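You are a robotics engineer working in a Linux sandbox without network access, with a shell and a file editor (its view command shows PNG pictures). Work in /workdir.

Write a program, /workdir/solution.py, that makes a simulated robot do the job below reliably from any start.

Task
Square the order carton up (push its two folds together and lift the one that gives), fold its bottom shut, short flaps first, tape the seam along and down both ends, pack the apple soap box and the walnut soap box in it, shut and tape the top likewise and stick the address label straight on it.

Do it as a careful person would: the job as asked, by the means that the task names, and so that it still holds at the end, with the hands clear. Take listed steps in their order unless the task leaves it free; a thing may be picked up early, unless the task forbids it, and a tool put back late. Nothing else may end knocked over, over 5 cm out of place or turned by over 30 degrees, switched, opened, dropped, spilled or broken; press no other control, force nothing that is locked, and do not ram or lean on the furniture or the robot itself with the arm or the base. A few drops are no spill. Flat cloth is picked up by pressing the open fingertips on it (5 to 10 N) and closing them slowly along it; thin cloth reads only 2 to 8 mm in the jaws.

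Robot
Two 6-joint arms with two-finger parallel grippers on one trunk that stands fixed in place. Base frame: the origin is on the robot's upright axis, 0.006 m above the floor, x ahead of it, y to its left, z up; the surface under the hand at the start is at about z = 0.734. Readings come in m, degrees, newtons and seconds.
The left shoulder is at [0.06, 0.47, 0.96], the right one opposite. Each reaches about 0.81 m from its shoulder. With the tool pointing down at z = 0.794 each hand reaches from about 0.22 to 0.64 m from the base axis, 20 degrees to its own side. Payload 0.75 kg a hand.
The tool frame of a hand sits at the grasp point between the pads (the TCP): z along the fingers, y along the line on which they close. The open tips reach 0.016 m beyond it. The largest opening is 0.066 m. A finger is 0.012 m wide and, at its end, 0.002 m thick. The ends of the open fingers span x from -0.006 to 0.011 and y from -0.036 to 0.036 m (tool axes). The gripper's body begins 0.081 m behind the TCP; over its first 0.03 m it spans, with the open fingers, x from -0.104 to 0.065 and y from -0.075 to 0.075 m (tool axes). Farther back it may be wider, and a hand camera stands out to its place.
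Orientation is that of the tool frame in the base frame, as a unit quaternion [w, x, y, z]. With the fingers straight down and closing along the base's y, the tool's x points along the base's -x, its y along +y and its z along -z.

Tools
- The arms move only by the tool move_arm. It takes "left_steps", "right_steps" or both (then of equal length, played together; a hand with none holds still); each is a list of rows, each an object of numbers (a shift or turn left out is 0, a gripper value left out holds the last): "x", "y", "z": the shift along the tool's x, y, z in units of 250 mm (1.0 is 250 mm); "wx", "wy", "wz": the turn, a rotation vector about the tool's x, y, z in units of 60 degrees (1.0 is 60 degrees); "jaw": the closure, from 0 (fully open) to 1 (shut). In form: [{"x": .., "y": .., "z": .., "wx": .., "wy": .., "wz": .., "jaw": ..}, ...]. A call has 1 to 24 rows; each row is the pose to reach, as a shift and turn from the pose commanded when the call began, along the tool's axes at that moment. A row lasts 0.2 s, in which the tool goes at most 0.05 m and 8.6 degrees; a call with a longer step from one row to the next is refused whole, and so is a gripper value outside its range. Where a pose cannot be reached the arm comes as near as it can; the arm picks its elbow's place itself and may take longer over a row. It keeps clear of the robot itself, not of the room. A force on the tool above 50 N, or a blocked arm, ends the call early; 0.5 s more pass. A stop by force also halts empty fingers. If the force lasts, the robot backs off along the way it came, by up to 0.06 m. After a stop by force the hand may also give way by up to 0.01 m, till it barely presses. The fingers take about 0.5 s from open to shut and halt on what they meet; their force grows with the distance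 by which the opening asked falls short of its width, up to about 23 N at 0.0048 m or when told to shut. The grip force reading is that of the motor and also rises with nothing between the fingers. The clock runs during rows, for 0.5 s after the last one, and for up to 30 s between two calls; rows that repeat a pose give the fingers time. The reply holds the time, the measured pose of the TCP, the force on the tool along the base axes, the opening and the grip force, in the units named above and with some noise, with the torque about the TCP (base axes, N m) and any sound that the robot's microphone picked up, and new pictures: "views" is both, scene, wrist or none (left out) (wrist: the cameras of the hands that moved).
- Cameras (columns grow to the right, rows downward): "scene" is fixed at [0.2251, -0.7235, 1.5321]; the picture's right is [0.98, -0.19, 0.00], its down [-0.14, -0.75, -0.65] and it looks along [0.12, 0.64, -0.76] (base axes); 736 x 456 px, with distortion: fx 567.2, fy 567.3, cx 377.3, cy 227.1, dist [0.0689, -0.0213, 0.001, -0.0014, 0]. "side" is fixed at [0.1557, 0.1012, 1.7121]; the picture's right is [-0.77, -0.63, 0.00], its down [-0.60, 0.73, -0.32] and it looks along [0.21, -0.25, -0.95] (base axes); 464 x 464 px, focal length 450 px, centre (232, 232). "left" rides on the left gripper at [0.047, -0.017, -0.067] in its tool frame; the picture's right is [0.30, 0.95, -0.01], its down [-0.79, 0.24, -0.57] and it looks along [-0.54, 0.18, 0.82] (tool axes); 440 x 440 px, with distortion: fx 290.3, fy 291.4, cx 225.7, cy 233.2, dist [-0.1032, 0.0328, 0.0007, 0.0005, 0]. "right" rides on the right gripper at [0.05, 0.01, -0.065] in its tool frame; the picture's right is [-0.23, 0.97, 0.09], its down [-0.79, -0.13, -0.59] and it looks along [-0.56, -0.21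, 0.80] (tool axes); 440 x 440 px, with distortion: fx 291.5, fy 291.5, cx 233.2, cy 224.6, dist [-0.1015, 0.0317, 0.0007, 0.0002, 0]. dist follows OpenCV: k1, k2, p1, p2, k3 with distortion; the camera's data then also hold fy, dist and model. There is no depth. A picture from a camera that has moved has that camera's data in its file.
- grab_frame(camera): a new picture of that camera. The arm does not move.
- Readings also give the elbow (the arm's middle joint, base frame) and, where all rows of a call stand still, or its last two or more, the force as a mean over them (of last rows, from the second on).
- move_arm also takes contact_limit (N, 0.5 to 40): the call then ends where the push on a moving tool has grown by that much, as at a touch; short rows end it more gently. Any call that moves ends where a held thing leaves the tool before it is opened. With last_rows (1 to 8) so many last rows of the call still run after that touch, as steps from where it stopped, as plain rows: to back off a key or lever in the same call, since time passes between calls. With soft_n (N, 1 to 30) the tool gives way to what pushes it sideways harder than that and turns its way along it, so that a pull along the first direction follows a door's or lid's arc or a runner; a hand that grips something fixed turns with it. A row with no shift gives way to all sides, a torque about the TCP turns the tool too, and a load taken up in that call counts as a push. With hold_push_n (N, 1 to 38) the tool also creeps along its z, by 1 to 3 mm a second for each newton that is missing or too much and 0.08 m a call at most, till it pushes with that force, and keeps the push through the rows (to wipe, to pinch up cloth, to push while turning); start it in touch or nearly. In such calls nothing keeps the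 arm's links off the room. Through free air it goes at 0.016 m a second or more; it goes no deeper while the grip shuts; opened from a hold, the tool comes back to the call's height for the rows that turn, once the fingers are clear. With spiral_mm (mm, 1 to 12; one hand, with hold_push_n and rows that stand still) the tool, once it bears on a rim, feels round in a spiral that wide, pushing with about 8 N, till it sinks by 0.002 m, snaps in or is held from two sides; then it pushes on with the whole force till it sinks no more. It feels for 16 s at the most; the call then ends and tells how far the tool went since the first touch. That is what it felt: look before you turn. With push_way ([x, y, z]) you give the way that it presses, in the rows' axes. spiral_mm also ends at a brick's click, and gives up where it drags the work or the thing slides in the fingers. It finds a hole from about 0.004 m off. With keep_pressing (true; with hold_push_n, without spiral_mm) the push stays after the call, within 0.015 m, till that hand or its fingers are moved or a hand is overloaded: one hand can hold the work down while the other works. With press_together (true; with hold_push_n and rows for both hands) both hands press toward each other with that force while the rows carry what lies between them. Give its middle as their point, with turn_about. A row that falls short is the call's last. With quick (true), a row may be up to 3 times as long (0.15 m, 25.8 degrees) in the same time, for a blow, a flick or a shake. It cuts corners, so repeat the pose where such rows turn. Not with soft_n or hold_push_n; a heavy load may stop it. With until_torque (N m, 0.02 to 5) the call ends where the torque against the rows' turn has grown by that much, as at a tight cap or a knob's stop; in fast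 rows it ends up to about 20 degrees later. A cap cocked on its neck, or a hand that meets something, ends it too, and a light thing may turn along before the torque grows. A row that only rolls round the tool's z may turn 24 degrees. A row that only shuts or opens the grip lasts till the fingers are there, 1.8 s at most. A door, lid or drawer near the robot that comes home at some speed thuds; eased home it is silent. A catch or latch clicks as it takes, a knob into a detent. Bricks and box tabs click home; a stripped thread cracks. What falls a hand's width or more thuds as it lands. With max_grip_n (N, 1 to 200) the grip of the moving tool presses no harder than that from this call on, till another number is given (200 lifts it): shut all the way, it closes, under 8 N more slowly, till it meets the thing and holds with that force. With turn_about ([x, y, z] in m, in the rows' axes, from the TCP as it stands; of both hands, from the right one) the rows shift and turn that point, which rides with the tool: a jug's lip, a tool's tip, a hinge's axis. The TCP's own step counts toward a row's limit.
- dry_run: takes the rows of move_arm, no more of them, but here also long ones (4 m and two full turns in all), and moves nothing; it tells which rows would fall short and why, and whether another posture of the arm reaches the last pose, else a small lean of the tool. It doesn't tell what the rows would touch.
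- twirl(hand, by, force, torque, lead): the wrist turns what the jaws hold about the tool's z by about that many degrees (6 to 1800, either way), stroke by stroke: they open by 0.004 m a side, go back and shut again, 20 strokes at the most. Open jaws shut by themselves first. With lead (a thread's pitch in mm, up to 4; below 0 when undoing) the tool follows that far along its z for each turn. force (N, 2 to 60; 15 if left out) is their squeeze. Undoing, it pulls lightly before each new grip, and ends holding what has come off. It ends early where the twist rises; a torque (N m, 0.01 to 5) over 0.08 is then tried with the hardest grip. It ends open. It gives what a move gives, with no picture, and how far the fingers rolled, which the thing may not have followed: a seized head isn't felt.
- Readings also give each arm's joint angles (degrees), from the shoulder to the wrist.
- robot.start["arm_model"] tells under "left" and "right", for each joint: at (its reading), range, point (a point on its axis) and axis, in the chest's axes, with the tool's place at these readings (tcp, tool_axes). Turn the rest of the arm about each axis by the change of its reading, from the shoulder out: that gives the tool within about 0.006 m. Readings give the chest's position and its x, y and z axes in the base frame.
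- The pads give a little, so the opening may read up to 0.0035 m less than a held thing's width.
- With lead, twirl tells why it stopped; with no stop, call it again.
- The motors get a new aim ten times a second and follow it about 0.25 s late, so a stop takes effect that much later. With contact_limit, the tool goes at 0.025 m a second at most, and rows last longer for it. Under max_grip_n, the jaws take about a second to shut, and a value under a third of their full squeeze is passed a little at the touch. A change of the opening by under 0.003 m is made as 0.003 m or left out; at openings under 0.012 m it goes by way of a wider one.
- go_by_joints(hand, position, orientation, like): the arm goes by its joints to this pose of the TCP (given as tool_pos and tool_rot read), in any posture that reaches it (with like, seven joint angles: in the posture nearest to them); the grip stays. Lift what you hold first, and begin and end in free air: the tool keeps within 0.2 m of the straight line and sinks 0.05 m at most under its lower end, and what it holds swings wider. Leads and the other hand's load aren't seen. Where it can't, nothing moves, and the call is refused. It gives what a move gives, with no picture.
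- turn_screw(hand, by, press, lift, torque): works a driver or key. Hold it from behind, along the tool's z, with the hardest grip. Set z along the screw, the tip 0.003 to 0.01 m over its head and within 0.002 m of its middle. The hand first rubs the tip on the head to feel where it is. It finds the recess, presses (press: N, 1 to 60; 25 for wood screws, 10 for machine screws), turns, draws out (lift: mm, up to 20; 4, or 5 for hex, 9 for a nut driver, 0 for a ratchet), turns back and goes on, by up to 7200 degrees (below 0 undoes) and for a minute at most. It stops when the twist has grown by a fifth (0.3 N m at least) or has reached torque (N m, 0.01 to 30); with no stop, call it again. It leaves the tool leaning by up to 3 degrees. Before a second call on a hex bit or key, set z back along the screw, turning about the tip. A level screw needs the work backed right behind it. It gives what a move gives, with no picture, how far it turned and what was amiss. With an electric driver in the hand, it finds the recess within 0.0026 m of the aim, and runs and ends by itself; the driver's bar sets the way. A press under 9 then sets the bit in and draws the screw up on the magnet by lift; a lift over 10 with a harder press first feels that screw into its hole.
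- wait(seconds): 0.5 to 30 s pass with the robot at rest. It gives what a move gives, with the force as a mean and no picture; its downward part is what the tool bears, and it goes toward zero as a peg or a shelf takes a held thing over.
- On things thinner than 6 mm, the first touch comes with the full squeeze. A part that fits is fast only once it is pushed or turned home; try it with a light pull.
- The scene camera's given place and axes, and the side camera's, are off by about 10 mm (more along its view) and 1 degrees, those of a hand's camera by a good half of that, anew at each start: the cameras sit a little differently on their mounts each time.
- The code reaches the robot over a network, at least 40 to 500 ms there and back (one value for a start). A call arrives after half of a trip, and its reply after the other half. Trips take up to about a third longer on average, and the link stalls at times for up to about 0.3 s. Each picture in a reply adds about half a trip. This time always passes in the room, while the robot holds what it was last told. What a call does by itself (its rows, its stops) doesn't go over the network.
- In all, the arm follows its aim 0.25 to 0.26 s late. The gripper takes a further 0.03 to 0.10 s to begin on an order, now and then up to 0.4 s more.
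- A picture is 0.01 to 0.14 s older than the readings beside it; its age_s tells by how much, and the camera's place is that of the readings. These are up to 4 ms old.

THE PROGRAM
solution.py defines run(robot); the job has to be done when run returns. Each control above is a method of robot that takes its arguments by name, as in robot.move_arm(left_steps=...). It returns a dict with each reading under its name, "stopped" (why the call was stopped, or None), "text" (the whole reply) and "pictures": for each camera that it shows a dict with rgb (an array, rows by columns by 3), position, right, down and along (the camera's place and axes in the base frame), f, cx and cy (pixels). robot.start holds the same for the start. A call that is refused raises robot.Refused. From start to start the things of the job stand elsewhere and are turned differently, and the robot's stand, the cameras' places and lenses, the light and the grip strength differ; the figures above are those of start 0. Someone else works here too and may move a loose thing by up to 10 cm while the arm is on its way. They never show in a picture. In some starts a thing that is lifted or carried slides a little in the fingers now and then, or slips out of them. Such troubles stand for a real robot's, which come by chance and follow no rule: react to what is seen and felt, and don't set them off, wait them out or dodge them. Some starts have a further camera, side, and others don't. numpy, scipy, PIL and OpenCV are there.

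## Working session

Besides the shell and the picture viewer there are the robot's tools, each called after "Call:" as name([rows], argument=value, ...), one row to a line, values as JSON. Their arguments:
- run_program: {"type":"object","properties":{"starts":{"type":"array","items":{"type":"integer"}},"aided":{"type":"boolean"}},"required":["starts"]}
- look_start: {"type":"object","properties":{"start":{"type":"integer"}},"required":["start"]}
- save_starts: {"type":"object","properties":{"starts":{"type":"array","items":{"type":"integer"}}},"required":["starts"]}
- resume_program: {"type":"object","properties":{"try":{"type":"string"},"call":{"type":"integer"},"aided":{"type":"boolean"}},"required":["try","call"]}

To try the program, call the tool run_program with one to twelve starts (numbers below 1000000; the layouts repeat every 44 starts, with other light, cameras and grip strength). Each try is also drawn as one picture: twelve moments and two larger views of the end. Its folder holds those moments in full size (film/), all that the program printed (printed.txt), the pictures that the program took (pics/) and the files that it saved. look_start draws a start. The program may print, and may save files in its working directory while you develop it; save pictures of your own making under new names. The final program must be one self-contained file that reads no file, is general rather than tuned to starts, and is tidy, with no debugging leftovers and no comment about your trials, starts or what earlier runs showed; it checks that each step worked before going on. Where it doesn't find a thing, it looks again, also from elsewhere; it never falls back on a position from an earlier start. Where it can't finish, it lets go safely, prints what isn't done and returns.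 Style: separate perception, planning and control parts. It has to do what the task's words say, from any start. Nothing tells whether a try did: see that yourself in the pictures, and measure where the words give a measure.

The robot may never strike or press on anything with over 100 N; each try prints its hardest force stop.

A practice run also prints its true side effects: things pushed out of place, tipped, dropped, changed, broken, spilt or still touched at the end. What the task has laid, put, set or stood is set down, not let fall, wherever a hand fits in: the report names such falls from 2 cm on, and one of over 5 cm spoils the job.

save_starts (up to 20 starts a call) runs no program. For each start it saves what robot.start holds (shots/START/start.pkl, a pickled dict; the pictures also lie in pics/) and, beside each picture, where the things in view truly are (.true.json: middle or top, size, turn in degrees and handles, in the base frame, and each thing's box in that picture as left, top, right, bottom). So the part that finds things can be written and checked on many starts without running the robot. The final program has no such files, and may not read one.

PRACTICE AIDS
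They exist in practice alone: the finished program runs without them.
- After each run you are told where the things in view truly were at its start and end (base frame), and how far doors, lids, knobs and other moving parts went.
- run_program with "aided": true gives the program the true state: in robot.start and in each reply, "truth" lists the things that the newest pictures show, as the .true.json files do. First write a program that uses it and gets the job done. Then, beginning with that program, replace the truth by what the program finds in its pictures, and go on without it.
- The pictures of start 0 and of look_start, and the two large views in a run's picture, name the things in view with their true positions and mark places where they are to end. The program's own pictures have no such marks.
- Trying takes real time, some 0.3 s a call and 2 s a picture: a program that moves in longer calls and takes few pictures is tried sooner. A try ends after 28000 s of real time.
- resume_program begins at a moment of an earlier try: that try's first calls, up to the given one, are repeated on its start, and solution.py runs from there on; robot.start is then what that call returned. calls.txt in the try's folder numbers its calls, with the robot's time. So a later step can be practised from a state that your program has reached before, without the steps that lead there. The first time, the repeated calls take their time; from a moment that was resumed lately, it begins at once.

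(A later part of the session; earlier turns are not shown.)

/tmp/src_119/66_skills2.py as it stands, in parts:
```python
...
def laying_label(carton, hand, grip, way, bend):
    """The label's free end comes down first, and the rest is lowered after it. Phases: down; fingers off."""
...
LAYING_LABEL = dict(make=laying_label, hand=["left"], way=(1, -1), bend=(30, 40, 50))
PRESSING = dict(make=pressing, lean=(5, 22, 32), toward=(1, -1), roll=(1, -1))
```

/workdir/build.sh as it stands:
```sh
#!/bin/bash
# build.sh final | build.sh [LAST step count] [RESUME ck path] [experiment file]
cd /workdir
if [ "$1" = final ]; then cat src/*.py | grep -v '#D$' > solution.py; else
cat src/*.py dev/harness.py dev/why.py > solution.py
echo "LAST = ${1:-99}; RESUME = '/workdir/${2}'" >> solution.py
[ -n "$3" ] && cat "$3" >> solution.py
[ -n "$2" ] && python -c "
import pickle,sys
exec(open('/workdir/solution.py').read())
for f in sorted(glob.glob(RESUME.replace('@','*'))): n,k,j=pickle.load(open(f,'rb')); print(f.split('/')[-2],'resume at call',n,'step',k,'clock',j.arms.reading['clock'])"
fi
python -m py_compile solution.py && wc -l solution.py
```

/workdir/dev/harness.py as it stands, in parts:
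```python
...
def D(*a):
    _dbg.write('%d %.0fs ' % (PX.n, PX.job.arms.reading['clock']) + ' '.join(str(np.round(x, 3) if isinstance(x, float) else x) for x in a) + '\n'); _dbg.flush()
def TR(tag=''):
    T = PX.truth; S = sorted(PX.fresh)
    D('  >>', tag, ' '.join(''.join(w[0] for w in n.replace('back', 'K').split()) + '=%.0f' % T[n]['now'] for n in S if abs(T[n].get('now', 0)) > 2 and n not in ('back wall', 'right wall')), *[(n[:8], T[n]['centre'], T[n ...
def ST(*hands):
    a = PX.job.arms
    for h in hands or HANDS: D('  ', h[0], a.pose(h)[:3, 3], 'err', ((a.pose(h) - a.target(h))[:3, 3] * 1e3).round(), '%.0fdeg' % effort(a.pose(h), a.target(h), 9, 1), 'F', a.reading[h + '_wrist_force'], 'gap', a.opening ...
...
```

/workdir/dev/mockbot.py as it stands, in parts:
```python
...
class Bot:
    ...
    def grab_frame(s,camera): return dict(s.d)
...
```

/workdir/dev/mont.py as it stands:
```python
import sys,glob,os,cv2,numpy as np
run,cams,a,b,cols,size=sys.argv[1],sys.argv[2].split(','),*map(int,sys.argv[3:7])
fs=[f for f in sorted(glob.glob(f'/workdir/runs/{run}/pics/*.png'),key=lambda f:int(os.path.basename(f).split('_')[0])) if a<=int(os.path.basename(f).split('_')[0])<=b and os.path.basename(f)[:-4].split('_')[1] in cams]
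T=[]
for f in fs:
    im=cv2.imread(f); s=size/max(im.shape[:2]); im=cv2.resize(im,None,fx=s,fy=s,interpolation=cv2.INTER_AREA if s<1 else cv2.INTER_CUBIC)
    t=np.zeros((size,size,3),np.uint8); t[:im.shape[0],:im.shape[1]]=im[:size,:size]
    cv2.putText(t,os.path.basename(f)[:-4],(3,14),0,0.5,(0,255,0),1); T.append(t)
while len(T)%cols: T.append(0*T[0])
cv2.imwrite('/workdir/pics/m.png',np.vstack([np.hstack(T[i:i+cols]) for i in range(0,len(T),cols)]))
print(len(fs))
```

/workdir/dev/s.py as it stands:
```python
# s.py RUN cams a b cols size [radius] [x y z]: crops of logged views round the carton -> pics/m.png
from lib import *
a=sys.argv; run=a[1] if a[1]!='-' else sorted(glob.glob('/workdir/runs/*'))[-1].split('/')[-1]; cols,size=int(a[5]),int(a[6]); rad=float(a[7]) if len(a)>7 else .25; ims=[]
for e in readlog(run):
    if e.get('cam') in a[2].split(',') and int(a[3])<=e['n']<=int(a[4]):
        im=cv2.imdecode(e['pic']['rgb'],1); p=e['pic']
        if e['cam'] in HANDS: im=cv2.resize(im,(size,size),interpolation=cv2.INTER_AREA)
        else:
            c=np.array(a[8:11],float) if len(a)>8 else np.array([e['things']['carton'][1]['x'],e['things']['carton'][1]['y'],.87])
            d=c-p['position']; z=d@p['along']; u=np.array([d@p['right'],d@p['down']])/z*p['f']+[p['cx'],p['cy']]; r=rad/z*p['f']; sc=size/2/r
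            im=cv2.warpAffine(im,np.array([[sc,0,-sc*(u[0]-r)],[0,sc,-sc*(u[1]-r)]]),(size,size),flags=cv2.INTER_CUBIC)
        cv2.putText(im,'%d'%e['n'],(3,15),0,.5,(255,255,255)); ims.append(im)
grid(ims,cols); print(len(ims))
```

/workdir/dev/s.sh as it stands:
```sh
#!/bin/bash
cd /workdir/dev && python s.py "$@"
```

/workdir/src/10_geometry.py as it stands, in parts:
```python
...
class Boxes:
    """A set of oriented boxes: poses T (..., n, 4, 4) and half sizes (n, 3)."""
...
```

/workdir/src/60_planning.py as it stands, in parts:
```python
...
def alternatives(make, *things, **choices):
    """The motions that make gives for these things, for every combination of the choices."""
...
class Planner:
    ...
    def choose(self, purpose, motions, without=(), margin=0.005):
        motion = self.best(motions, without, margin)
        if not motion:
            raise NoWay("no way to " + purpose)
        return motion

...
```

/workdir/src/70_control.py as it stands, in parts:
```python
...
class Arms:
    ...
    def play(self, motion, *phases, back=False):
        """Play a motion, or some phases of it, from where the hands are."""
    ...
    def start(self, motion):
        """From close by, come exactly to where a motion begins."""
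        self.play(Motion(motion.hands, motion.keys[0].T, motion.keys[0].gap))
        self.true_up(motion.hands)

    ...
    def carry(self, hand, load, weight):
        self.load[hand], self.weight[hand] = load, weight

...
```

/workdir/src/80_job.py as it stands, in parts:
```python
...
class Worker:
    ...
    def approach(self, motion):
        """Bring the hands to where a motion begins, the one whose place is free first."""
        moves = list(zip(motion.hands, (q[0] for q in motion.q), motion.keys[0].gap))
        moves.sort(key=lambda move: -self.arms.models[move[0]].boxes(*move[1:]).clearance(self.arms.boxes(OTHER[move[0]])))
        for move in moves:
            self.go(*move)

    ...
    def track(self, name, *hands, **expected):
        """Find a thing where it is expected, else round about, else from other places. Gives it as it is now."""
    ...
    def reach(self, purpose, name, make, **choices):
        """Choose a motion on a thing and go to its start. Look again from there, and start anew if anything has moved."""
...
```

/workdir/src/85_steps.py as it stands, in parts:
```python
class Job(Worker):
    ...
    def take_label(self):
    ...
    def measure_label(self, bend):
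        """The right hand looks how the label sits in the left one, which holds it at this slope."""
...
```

View /workdir/pics/m.png

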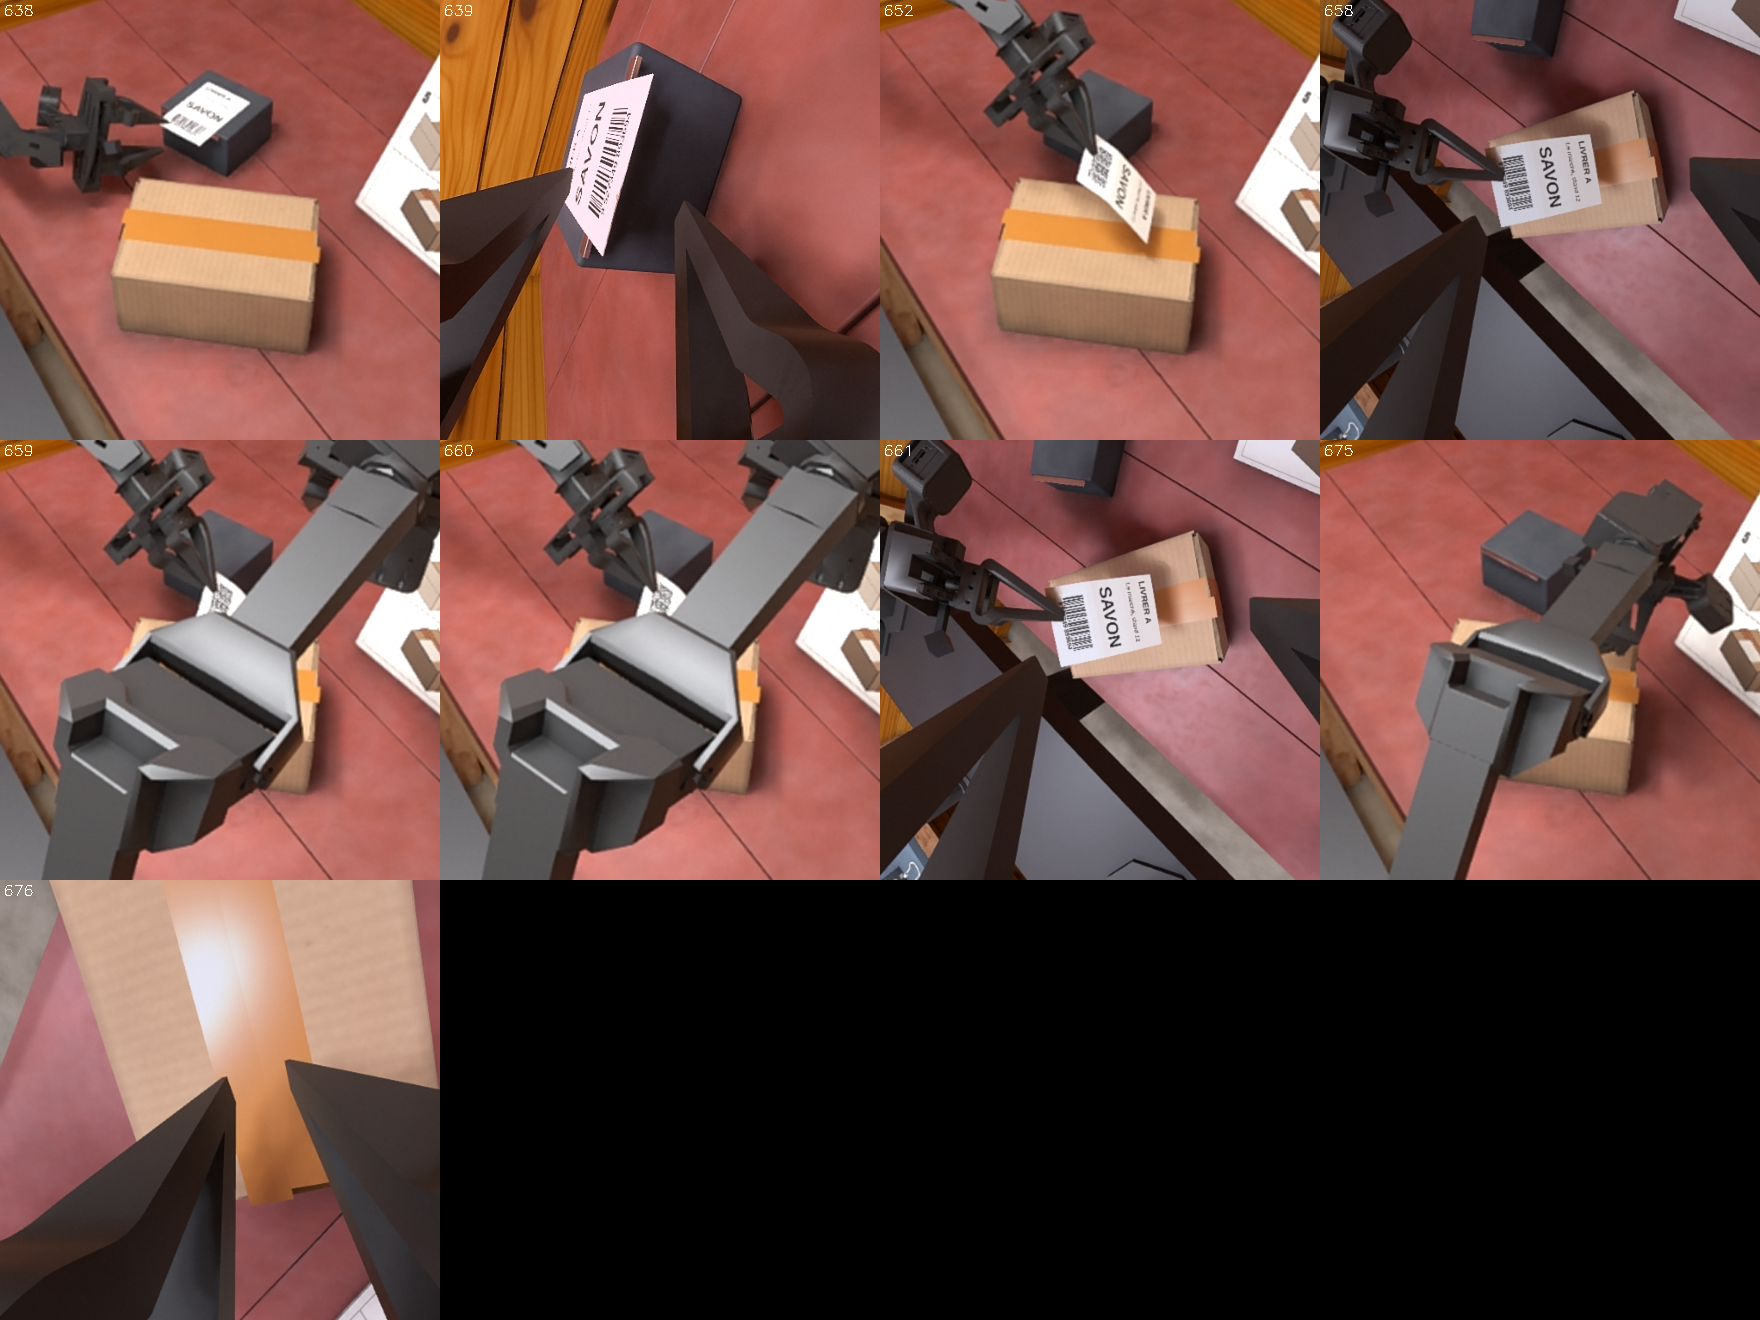

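```bash
cd /workdir && cat > /tmp/exp1.py <<'EOF'
SHOW = ['order carton', 'address label']
def experiment(self):
    self.take_label()
    choice = self.reach("lay the label on the carton", "carton", grip=[self.pinch], **LAYING_LABEL).choice
    self.measure_label(choice["bend"])
    carton = self.track("carton", "right")
    motion = laying_label(carton, **dict(choice, grip=self.pinch))
    self.arms.start(motion)
    self.arms.play(motion, 0)
    def pics():
        for c in ('right', 'left', 'side', 'scene'): self.robot.grab_frame(camera=c)
        TR(); ST()
    pics()
    spots = [(0.045 * choice["way"], 0.04), (0.025 * choice["way"], 0.04)]
    presses = alternatives(carton=[carton], hand=["right"], spots=[spots], **PRESSING)
    press = self.planner.choose("hold the label down", presses, ["carton"])
    D(press.choice)
    self.approach(press)
    pics()
    self.arms.play(press, 0)
    pics()
    self.arms.carry("left", Boxes(), 0)
    self.arms.play(motion, 1)
    pics()
    self.arms.play(press, 1)
    pics()
EOF
./build.sh 0 'runs/129_start2204/ck_11.pkl' /tmp/exp1.py
```

```text
129_start2204 resume at call 634 step 11 clock 1308.2
3000 solution.py
```

Call:
resume_program(try="129_start2204", call=634, aided=true)

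```text
start 2204: the program ran to its end; ended at 1380 s after 54 calls; force stops 0; side effects: none; picture: runs/130_start2204/film.png
truly, at the start (base frame, m): order carton middle [0.444, -0.098, 0.743], turned -96.0 degrees; apple soap box middle [0.364, 0.225, 0.756], turned -89.0 degrees; order carton inside top [0.4, -0.093, 0.82], turned -96.0 degrees; walnut soap box middle [0.363, 0.118, 0.756], turned -19.0 degrees; address label middle [0.542, 0.126, 0.816], turned -69.0 degrees; order carton left bottom flap middle [0.363, -0.054, 0.75], turned to 0.0 degrees (shut 90.0, open 0.0); order carton front bottom flap middle [0.356, -0.089, 0.743], turned to 0.0 degrees (shut 90.0, open 0.0); order carton left wall middle [0.448, -0.063, 0.75], turned to 2.0 degrees (shut 90.0, open 0.0); order carton back bottom flap middle [0.34, -0.238, 0.752], turned to 0.0 degrees (shut 90.0, open 0.0); order carton back wall middle [0.428, -0.247, 0.752], turned to 178.0 degrees (shut 90.0, open 0.0); order carton right bottom flap middle [0.34, -0.273, 0.746], turned to -0.0 degrees (shut 90.0, open 0.0); order carton left top flap middle [0.532, -0.072, 0.75], turned to 0.0 degrees (shut 90.0, open 0.0); order carton front top flap middle [0.532, -0.108, 0.743], turned to 0.0 degrees (shut 90.0, open 0.0); order carton right wall middle [0.424, -0.282, 0.746], turned to 2.0 degrees (shut 90.0, open 0.0); label feeder middle [0.566, 0.135, 0.779], turned -69.0 degrees; order carton back top flap middle [0.516, -0.257, 0.752], turned to 0.0 degrees (shut 90.0, open 0.0)
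truly, at the end (base frame, m): order carton middle [0.47, -0.041, 0.794], turned -40.0 degrees; address label middle [0.418, -0.1, 0.846], turned -130.0 degrees; order carton back top flap middle [0.4, -0.133, 0.844], turned to 90.4 degrees (shut 90.0, open 0.0); order carton right top flap middle [0.478, -0.15, 0.839], turned to 92.5 degrees (shut 90.0, open 0.0); order carton front top flap middle [0.445, -0.07, 0.844], turned to 90.3 degrees (shut 90.0, open 0.0); order carton left top flap middle [0.367, -0.053, 0.839], turned to 92.3 degrees (shut 90.0, open 0.0); order carton right wall middle [0.508, -0.174, 0.794], turned to 87.5 degrees (shut 90.0, open 0.0); order carton back wall middle [0.375, -0.162, 0.794], turned to 92.5 degrees (shut 90.0, open 0.0); order carton left wall middle [0.337, -0.03, 0.794], turned to 87.5 degrees (shut 90.0, open 0.0); label feeder middle [0.566, 0.135, 0.779], turned -69.0 degrees; carton leaflet middle [0.778, -0.275, 0.874], turned -85.0 degrees; red tape gun middle [0.494, -0.533, 0.77], turned -5.0 degrees
truly, parts that move: order carton left bottom flap turns from 90 (shut) to 0 (open) degrees: 0 at the start, 0 to 155.8 on the way, 89.7 at the end; order carton front bottom flap turns from 90 (shut) to 0 (open) degrees: 0 at the start, 0 to 90.4 on the way, 90 at the end; order carton left wall turns from 90 (shut) to 0 (open) degrees: 2 at the start, 2 to 135 on the way, 87.5 at the end; order carton back bottom flap turns from 90 (shut) to 0 (open) degrees: 0 at the start, 0 to 90.4 on the way, 90 at the end; order carton back wall turns from 90 (shut) to 0 (open) degrees: 178 at the start, 45 to 178 on the way, 92.5 at the end; order carton right bottom flap turns from 90 (shut) to 0 (open) degrees: -0 at the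 start, -0 to 156.4 on the way, 89.7 at the end; order carton left top flap turns from 90 (shut) to 0 (open) degrees: 0 at the start, 0 to 155.5 on the way, 92.3 at the end; order carton front top flap turns from 90 (shut) to 0 (open) degrees: 0 at the start, -1 to 90.4 on the way, 90.3 at the end
clock 1380 calls 688 cpu 4 MB 222
```

```bash
cd /workdir; grep -n "^66[6-9]\|^67[01]" runs/129_start2204/calls.txt | cut -c1-300; tail -22 runs/130_start2204/dbg.txt | cut -c1-250; dev/s.sh 130_start2204 right,left,side,scene 660 700 4 400 > /dev/null; cat > solution.py <<'EOF'
def run(robot):
    for c in ('right', 'left', 'side', 'scene'):
        r = robot.grab_frame(camera=c)
        print([t for t in r.get('truth') or [] if t['name'] == 'address label'])
EOF
```

```text
666:666 1367.4 s move_arm
667:667 1368.4 s move_arm
668:668 1371.8 s move_arm
669:669 1377.2 s move_arm
670:670 1380.6 s move_arm
671:671 1382.1 s move_arm
635 1308s take the label {'hand': 'left', 'bend': 20, 'swing': -25, 'roll': -1} 1.584
639 1318s   see feeder {'x': 0.559, 'y': 0.139, 'yaw': -68.9, 'table': 0.739} agr [(0.8, 155), (0.54, 108)] res 0.93 err [-7.  4. -2.] 0.1
646 1331s lay the label on the carton {'hand': 'left', 'way': -1, 'bend': 40} 0.388
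651 1349s   see carton {'x': 0.418, 'y': -0.103, 'yaw': 139.2, 'table': 0.739, 'below': 90.0, 'corner': 92.2, 'flap0': 90.0, 'flap1': 90.0, 'flap2': 90.0, 'flap3': 90.0, 'strips': 1.0} agr [(0.59, 247)] res 0.82 err [-9.  2. -2.] 0.2
658 1356s   see label {'x': 0.438, 'y': -0.116, 'yaw': -130.1, 'table': 0.928, 'slope': 51.7, 'droop': 1.2} agr [(0.94, 82), (0.44, 13)] res 1.00 err [-3.  1.  1.] 0.9
660 1356s   see carton {'x': 0.42, 'y': -0.102, 'yaw': 139.4, 'table': 0.739, 'below': 90.0, 'corner': 92.7, 'flap0': 90.0, 'flap1': 90.0, 'flap2': 90.0, 'flap3': 90.0, 'strips': 1.0} agr [(0.59, 62), (0.54, 150)] res 0.73 err [-8.  3. -2.] 0.4
668 1365s   >>  Kbf=90 Ktf=90 fbf=90 ftf=90 lbf=90 ltf=92 lw=88 rtf=92 ('order ca', [0.472, -0.041, 0.794], -40.0, 90) ('address ', [0.423, -0.102, 0.858], -130.0, 1)
668 1365s    l [ 0.39  -0.053  0.869] err [ 1. -1.  3.] 1deg F [0.9, 0.1, 3.6] gap 0.0
668 1365s    r [ 0.489 -0.162  1.039] err [-5.  1.  0.] 0deg F [-3.9, -1.4, -0.7] gap 0.066
668 1365s {'carton': <sol.Carton object at 0x7f60eba36200>, 'hand': 'right', 'spots': [(-0.045, 0.04), (-0.025, 0.04)], 'lean': 22, 'toward': -1, 'roll': 1}
673 1368s   >>  Ktf=90 ftf=90 ltf=92 lw=88 rtf=92 ('order ca', [0.471, -0.041, 0.794], -40.0, 90) ('address ', [0.423, -0.102, 0.858], -130.0, 0)
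673 1368s    l [ 0.39  -0.053  0.868] err [ 1. -1.  2.] 1deg F [-0.1, 1.4, 4.0] gap 0.0
673 1368s    r [ 0.458 -0.137  0.906] err [-0. -2. -2.] 1deg F [9.1, 5.4, -0.6] gap 0.04
678 1374s   >>  Ktf=90 ftf=90 ltf=92 lw=88 rtf=92 ('order ca', [0.471, -0.041, 0.794], -40.0, 90) ('address ', [0.423, -0.102, 0.858], -130.0, 0)
678 1374s    l [ 0.39  -0.053  0.868] err [ 1. -1.  2.] 1deg F [0.5, -2.0, 1.8] gap 0.0
678 1374s    r [ 0.441 -0.121  0.861] err [-2.  1.  1.] 0deg F [1.8, 1.5, 15.4] gap 0.04
683 1378s   >>  Ktf=90 ftf=90 ltf=92 lw=88 rtf=92 ('order ca', [0.47, -0.04, 0.794], -40.0, 90) ('address ', [0.419, -0.099, 0.846], -130.0, 0)
683 1378s    l [ 0.38  -0.02   0.932] err [ 1.  2. -2.] 1deg F [0.8, -1.9, -3.7] gap 0.016
683 1378s    r [ 0.441 -0.12   0.861] err [-3.  2.  1.] 0deg F [3.0, 1.1, 15.0] gap 0.04
688 1380s   >>  Ktf=90 ftf=90 ltf=92 lw=88 rtf=92 ('order ca', [0.47, -0.041, 0.794], -40.0, 90) ('address ', [0.418, -0.1, 0.846], -130.0, 0)
688 1380s    l [ 0.38  -0.02   0.932] err [ 1.  2. -2.] 1deg F [0.8, -1.8, -3.4] gap 0.016
688 1380s    r [ 0.441 -0.123  0.91 ] err [-2. -0.  3.] 0deg F [-1.2, -0.3, -3.5] gap 0.04
```

View /workdir/pics/m.png

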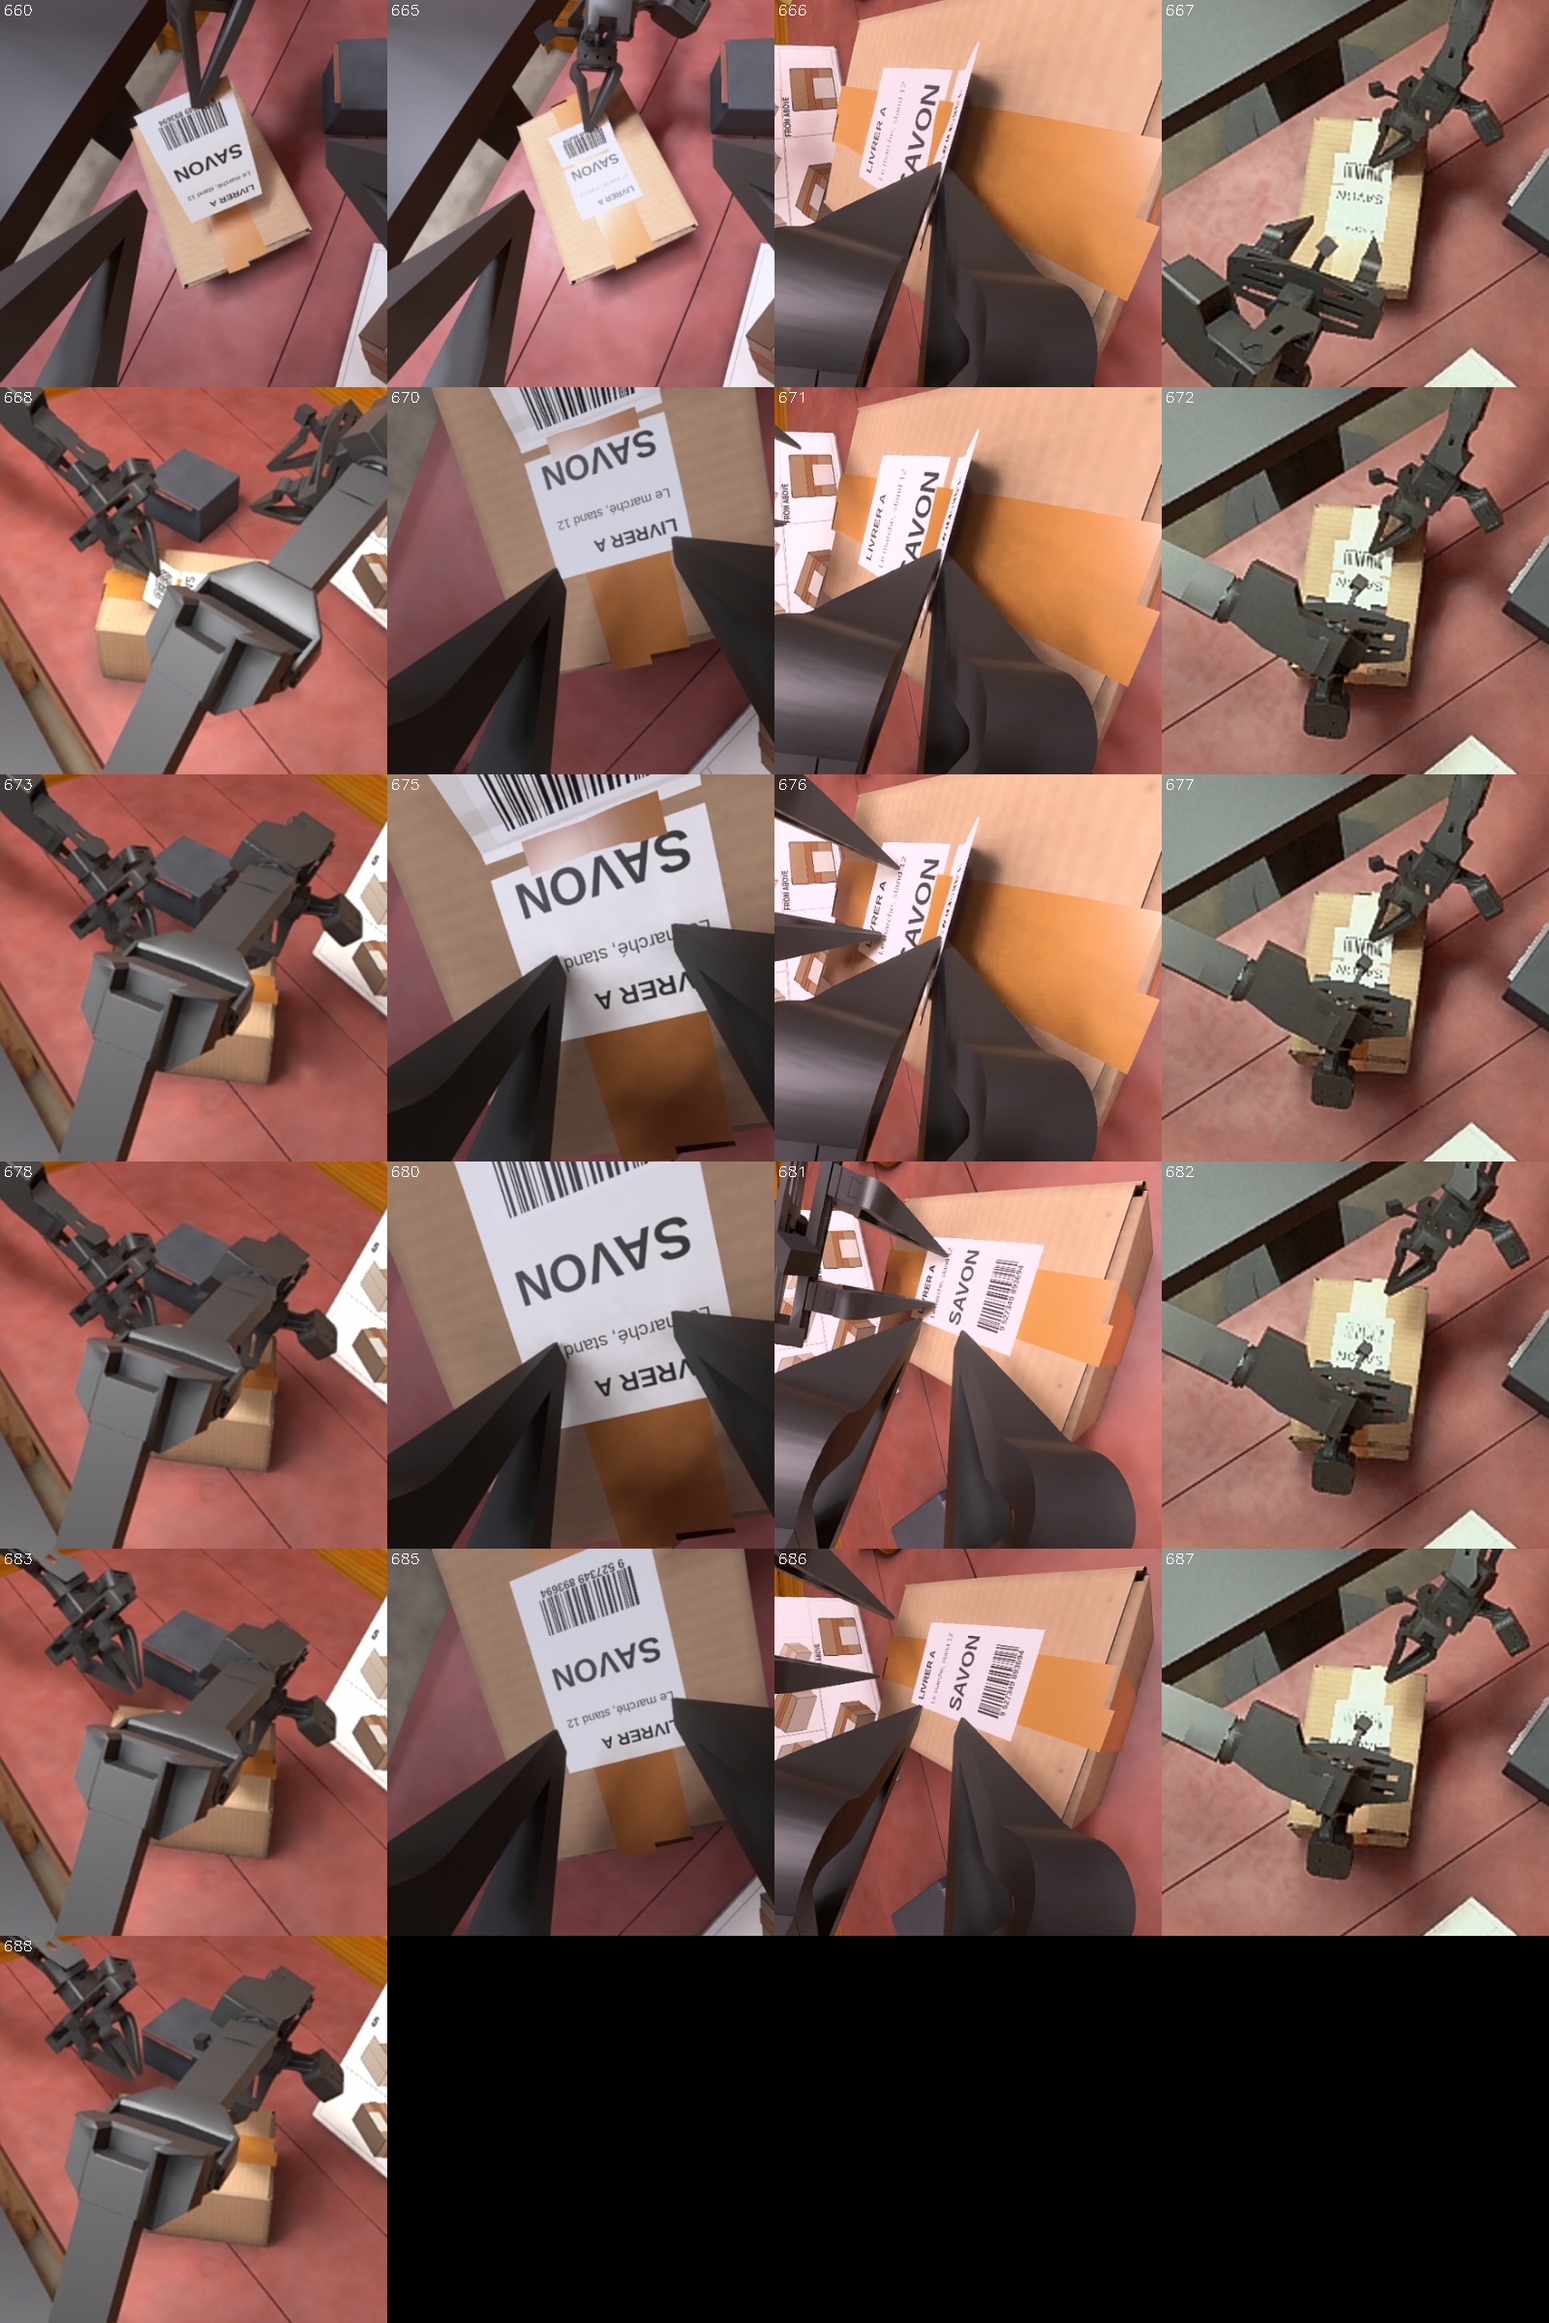

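Call:
resume_program(try="129_start2204", call=669, aided=true)

```text
start 2204: the program ran to its end; ended at 1377 s after 4 calls; force stops 0; side effects: order label is still touched; picture: runs/131_start2204/film.png
truly, at the start (base frame, m): order carton middle [0.444, -0.098, 0.743], turned -96.0 degrees; apple soap box middle [0.364, 0.225, 0.756], turned -89.0 degrees; order carton inside top [0.4, -0.093, 0.82], turned -96.0 degrees; walnut soap box middle [0.363, 0.118, 0.756], turned -19.0 degrees; address label middle [0.542, 0.126, 0.816], turned -69.0 degrees; order carton left bottom flap middle [0.363, -0.054, 0.75], turned to 0.0 degrees (shut 90.0, open 0.0); order carton front bottom flap middle [0.356, -0.089, 0.743], turned to 0.0 degrees (shut 90.0, open 0.0); order carton left wall middle [0.448, -0.063, 0.75], turned to 2.0 degrees (shut 90.0, open 0.0); order carton back bottom flap middle [0.34, -0.238, 0.752], turned to 0.0 degrees (shut 90.0, open 0.0); order carton back wall middle [0.428, -0.247, 0.752], turned to 178.0 degrees (shut 90.0, open 0.0); order carton right bottom flap middle [0.34, -0.273, 0.746], turned to -0.0 degrees (shut 90.0, open 0.0); order carton left top flap middle [0.532, -0.072, 0.75], turned to 0.0 degrees (shut 90.0, open 0.0); order carton front top flap middle [0.532, -0.108, 0.743], turned to 0.0 degrees (shut 90.0, open 0.0); order carton right wall middle [0.424, -0.282, 0.746], turned to 2.0 degrees (shut 90.0, open 0.0); label feeder middle [0.566, 0.135, 0.779], turned -69.0 degrees; order carton back top flap middle [0.516, -0.257, 0.752], turned to 0.0 degrees (shut 90.0, open 0.0)
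truly, at the end (base frame, m): order carton middle [0.474, -0.044, 0.794], turned -41.0 degrees; address label middle [0.424, -0.103, 0.858], turned -132.0 degrees; order carton left top flap middle [0.371, -0.056, 0.839], turned to 92.3 degrees (shut 90.0, open 0.0); order carton back top flap middle [0.404, -0.136, 0.844], turned to 90.4 degrees (shut 90.0, open 0.0); order carton right top flap middle [0.481, -0.154, 0.839], turned to 92.6 degrees (shut 90.0, open 0.0); order carton front top flap middle [0.449, -0.073, 0.844], turned to 90.3 degrees (shut 90.0, open 0.0); order carton left wall middle [0.341, -0.032, 0.794], turned to 87.5 degrees (shut 90.0, open 0.0); order carton back wall middle [0.379, -0.165, 0.794], turned to 92.5 degrees (shut 90.0, open 0.0); order carton right wall middle [0.511, -0.178, 0.794], turned to 87.5 degrees (shut 90.0, open 0.0); label feeder middle [0.566, 0.135, 0.779], turned -69.0 degrees; carton leaflet middle [0.778, -0.275, 0.874], turned -85.0 degrees; red tape gun middle [0.494, -0.533, 0.77], turned -5.0 degrees
truly, parts that move: order carton left bottom flap turns from 90 (shut) to 0 (open) degrees: 0 at the start, 0 to 0 on the way, 0 at the end; order carton front bottom flap turns from 90 (shut) to 0 (open) degrees: 0 at the start, 0 to 0 on the way, 0 at the end; order carton left wall turns from 90 (shut) to 0 (open) degrees: 2 at the start, 2 to 87.5 on the way, 87.5 at the end; order carton back bottom flap turns from 90 (shut) to 0 (open) degrees: 0 at the start, 0 to 0 on the way, 0 at the end; order carton back wall turns from 90 (shut) to 0 (open) degrees: 178 at the start, 92.5 to 178 on the way, 92.5 at the end; order carton right bottom flap turns from 90 (shut) to 0 (open) degrees: -0 at the start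, -0 to -0 on the way, -0 at the end; order carton left top flap turns from 90 (shut) to 0 (open) degrees: 0 at the start, 0 to 92.3 on the way, 92.3 at the end; order carton front top flap turns from 90 (shut) to 0 (open) degrees: 0 at the start, 0 to 90.4 on the way, 90.3 at the end
[{'name': 'address label', 'centre': [0.424, -0.103, 0.858], 'size': [0.076, 0.114, 0.0], 'yaw': -132.0, 'tilt': 0, 'foot_top_z': [0.846, 0.87]}]
[{'name': 'address label', 'centre': [0.424, -0.103, 0.858], 'size': [0.076, 0.114, 0.0], 'yaw': -132.0, 'tilt': 0, 'foot_top_z': [0.846, 0.87]}]
[{'name': 'address label', 'centre': [0.424, -0.103, 0.858], 'size': [0.076, 0.114, 0.0], 'yaw': -132.0, 'tilt': 0, 'foot_top_z': [0.846, 0.87]}]
[{'name': 'address label', 'centre': [0.424, -0.103, 0.858], 'size': [0.076, 0.114, 0.0], 'yaw': -132.0, 'tilt': 0, 'foot_top_z': [0.846, 0.87]}]
```

```bash
cd /workdir; ./build.sh; python dev/mont.py 131_start2204 right,left,side,scene 0 9999 4 480; ls runs/131_start2204/pics runs/129_start2204/film
```

```text
2974 solution.py
4
runs/129_start2204/film:
00_0s.png
01_760s.png
02_1106s.png
03_1349s.png
04_1476s.png
05_1550s.png
06_1615s.png
07_1675s.png
08_1693s.png
09_1748s.png
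10_1761s.png
11_1813s.png

runs/131_start2204/pics:
728_right.json
728_right.png
729_left.json
729_left.png
730_side.json
730_side.png
731_scene.json
731_scene.png
```

View /workdir/pics/m.png

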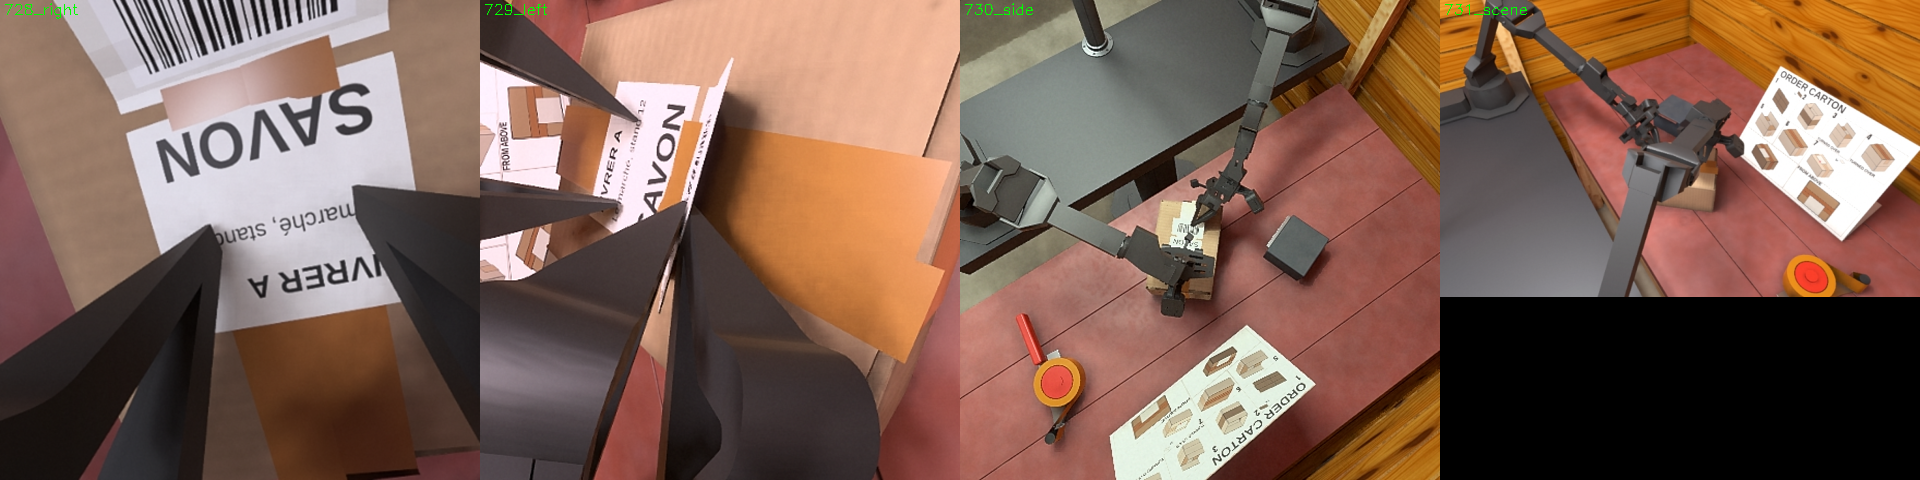

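```bash
cd /workdir && cat > solution.py <<'EOF'
def run(robot):
    for c in ('right', 'left', 'side', 'scene'):
        r = robot.grab_frame(camera=c)
    print([t for t in r.get('truth') or [] if t['name'] == 'address label'])
    raise SystemExit(1)
EOF
sed -i '$d' solution.py; cp solution.py dev/peek.py
```

```text
(no output)
```

Call:
resume_program(try="129_start2204", call=670, aided=true)

```text
start 2204: the program ran to its end; ended at 1381 s after 4 calls; force stops 0; side effects: order label is still touched; picture: runs/132_start2204/film.png
truly, at the start (base frame, m): order carton middle [0.444, -0.098, 0.743], turned -96.0 degrees; apple soap box middle [0.364, 0.225, 0.756], turned -89.0 degrees; order carton inside top [0.4, -0.093, 0.82], turned -96.0 degrees; walnut soap box middle [0.363, 0.118, 0.756], turned -19.0 degrees; address label middle [0.542, 0.126, 0.816], turned -69.0 degrees; order carton left bottom flap middle [0.363, -0.054, 0.75], turned to 0.0 degrees (shut 90.0, open 0.0); order carton front bottom flap middle [0.356, -0.089, 0.743], turned to 0.0 degrees (shut 90.0, open 0.0); order carton left wall middle [0.448, -0.063, 0.75], turned to 2.0 degrees (shut 90.0, open 0.0); order carton back bottom flap middle [0.34, -0.238, 0.752], turned to 0.0 degrees (shut 90.0, open 0.0); order carton back wall middle [0.428, -0.247, 0.752], turned to 178.0 degrees (shut 90.0, open 0.0); order carton right bottom flap middle [0.34, -0.273, 0.746], turned to -0.0 degrees (shut 90.0, open 0.0); order carton left top flap middle [0.532, -0.072, 0.75], turned to 0.0 degrees (shut 90.0, open 0.0); order carton front top flap middle [0.532, -0.108, 0.743], turned to 0.0 degrees (shut 90.0, open 0.0); order carton right wall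 middle [0.424, -0.282, 0.746], turned to 2.0 degrees (shut 90.0, open 0.0); label feeder middle [0.566, 0.135, 0.779], turned -69.0 degrees; order carton back top flap middle [0.516, -0.257, 0.752], turned to 0.0 degrees (shut 90.0, open 0.0)
truly, at the end (base frame, m): order carton middle [0.473, -0.044, 0.794], turned -41.0 degrees; address label middle [0.42, -0.099, 0.847], turned -132.0 degrees; order carton back top flap middle [0.403, -0.135, 0.844], turned to 90.4 degrees (shut 90.0, open 0.0); order carton right top flap middle [0.481, -0.153, 0.839], turned to 92.6 degrees (shut 90.0, open 0.0); order carton front top flap middle [0.448, -0.073, 0.844], turned to 90.3 degrees (shut 90.0, open 0.0); order carton left top flap middle [0.371, -0.055, 0.839], turned to 92.3 degrees (shut 90.0, open 0.0); order carton back wall middle [0.378, -0.164, 0.794], turned to 92.5 degrees (shut 90.0, open 0.0); order carton right wall middle [0.511, -0.177, 0.794], turned to 87.5 degrees (shut 90.0, open 0.0); order carton left wall middle [0.341, -0.031, 0.794], turned to 87.5 degrees (shut 90.0, open 0.0); label feeder middle [0.566, 0.135, 0.779], turned -69.0 degrees; carton leaflet middle [0.778, -0.275, 0.874], turned -85.0 degrees; red tape gun middle [0.494, -0.533, 0.77], turned -5.0 degrees
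truly, parts that move: order carton left bottom flap turns from 90 (shut) to 0 (open) degrees: 0 at the start, 0 to 0 on the way, 0 at the end; order carton front bottom flap turns from 90 (shut) to 0 (open) degrees: 0 at the start, 0 to 0 on the way, 0 at the end; order carton left wall turns from 90 (shut) to 0 (open) degrees: 2 at the start, 2 to 87.5 on the way, 87.5 at the end; order carton back bottom flap turns from 90 (shut) to 0 (open) degrees: 0 at the start, 0 to 0 on the way, 0 at the end; order carton back wall turns from 90 (shut) to 0 (open) degrees: 178 at the start, 92.5 to 178 on the way, 92.5 at the end; order carton right bottom flap turns from 90 (shut) to 0 (open) degrees: -0 at the start, -0 to -0 on the way, -0 at the end; order carton left top flap turns from 90 (shut) to 0 (open) degrees: 0 at the start, 0 to 92.3 on the way, 92.3 at the end; order carton front top flap turns from 90 (shut) to 0 (open) degrees: 0 at the start, 0 to 90.3 on the way, 90.3 at the end
[{'name': 'address label', 'centre': [0.42, -0.099, 0.847], 'size': [0.076, 0.114, 0.0], 'yaw': -132.0, 'tilt': 0, 'foot_top_z': [0.846, 0.849]}]
```

```bash
cd /workdir; ./build.sh; python dev/mont.py 132_start2204 right,left,side,scene 0 9999 4 480
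```

```text
2974 solution.py
4
```

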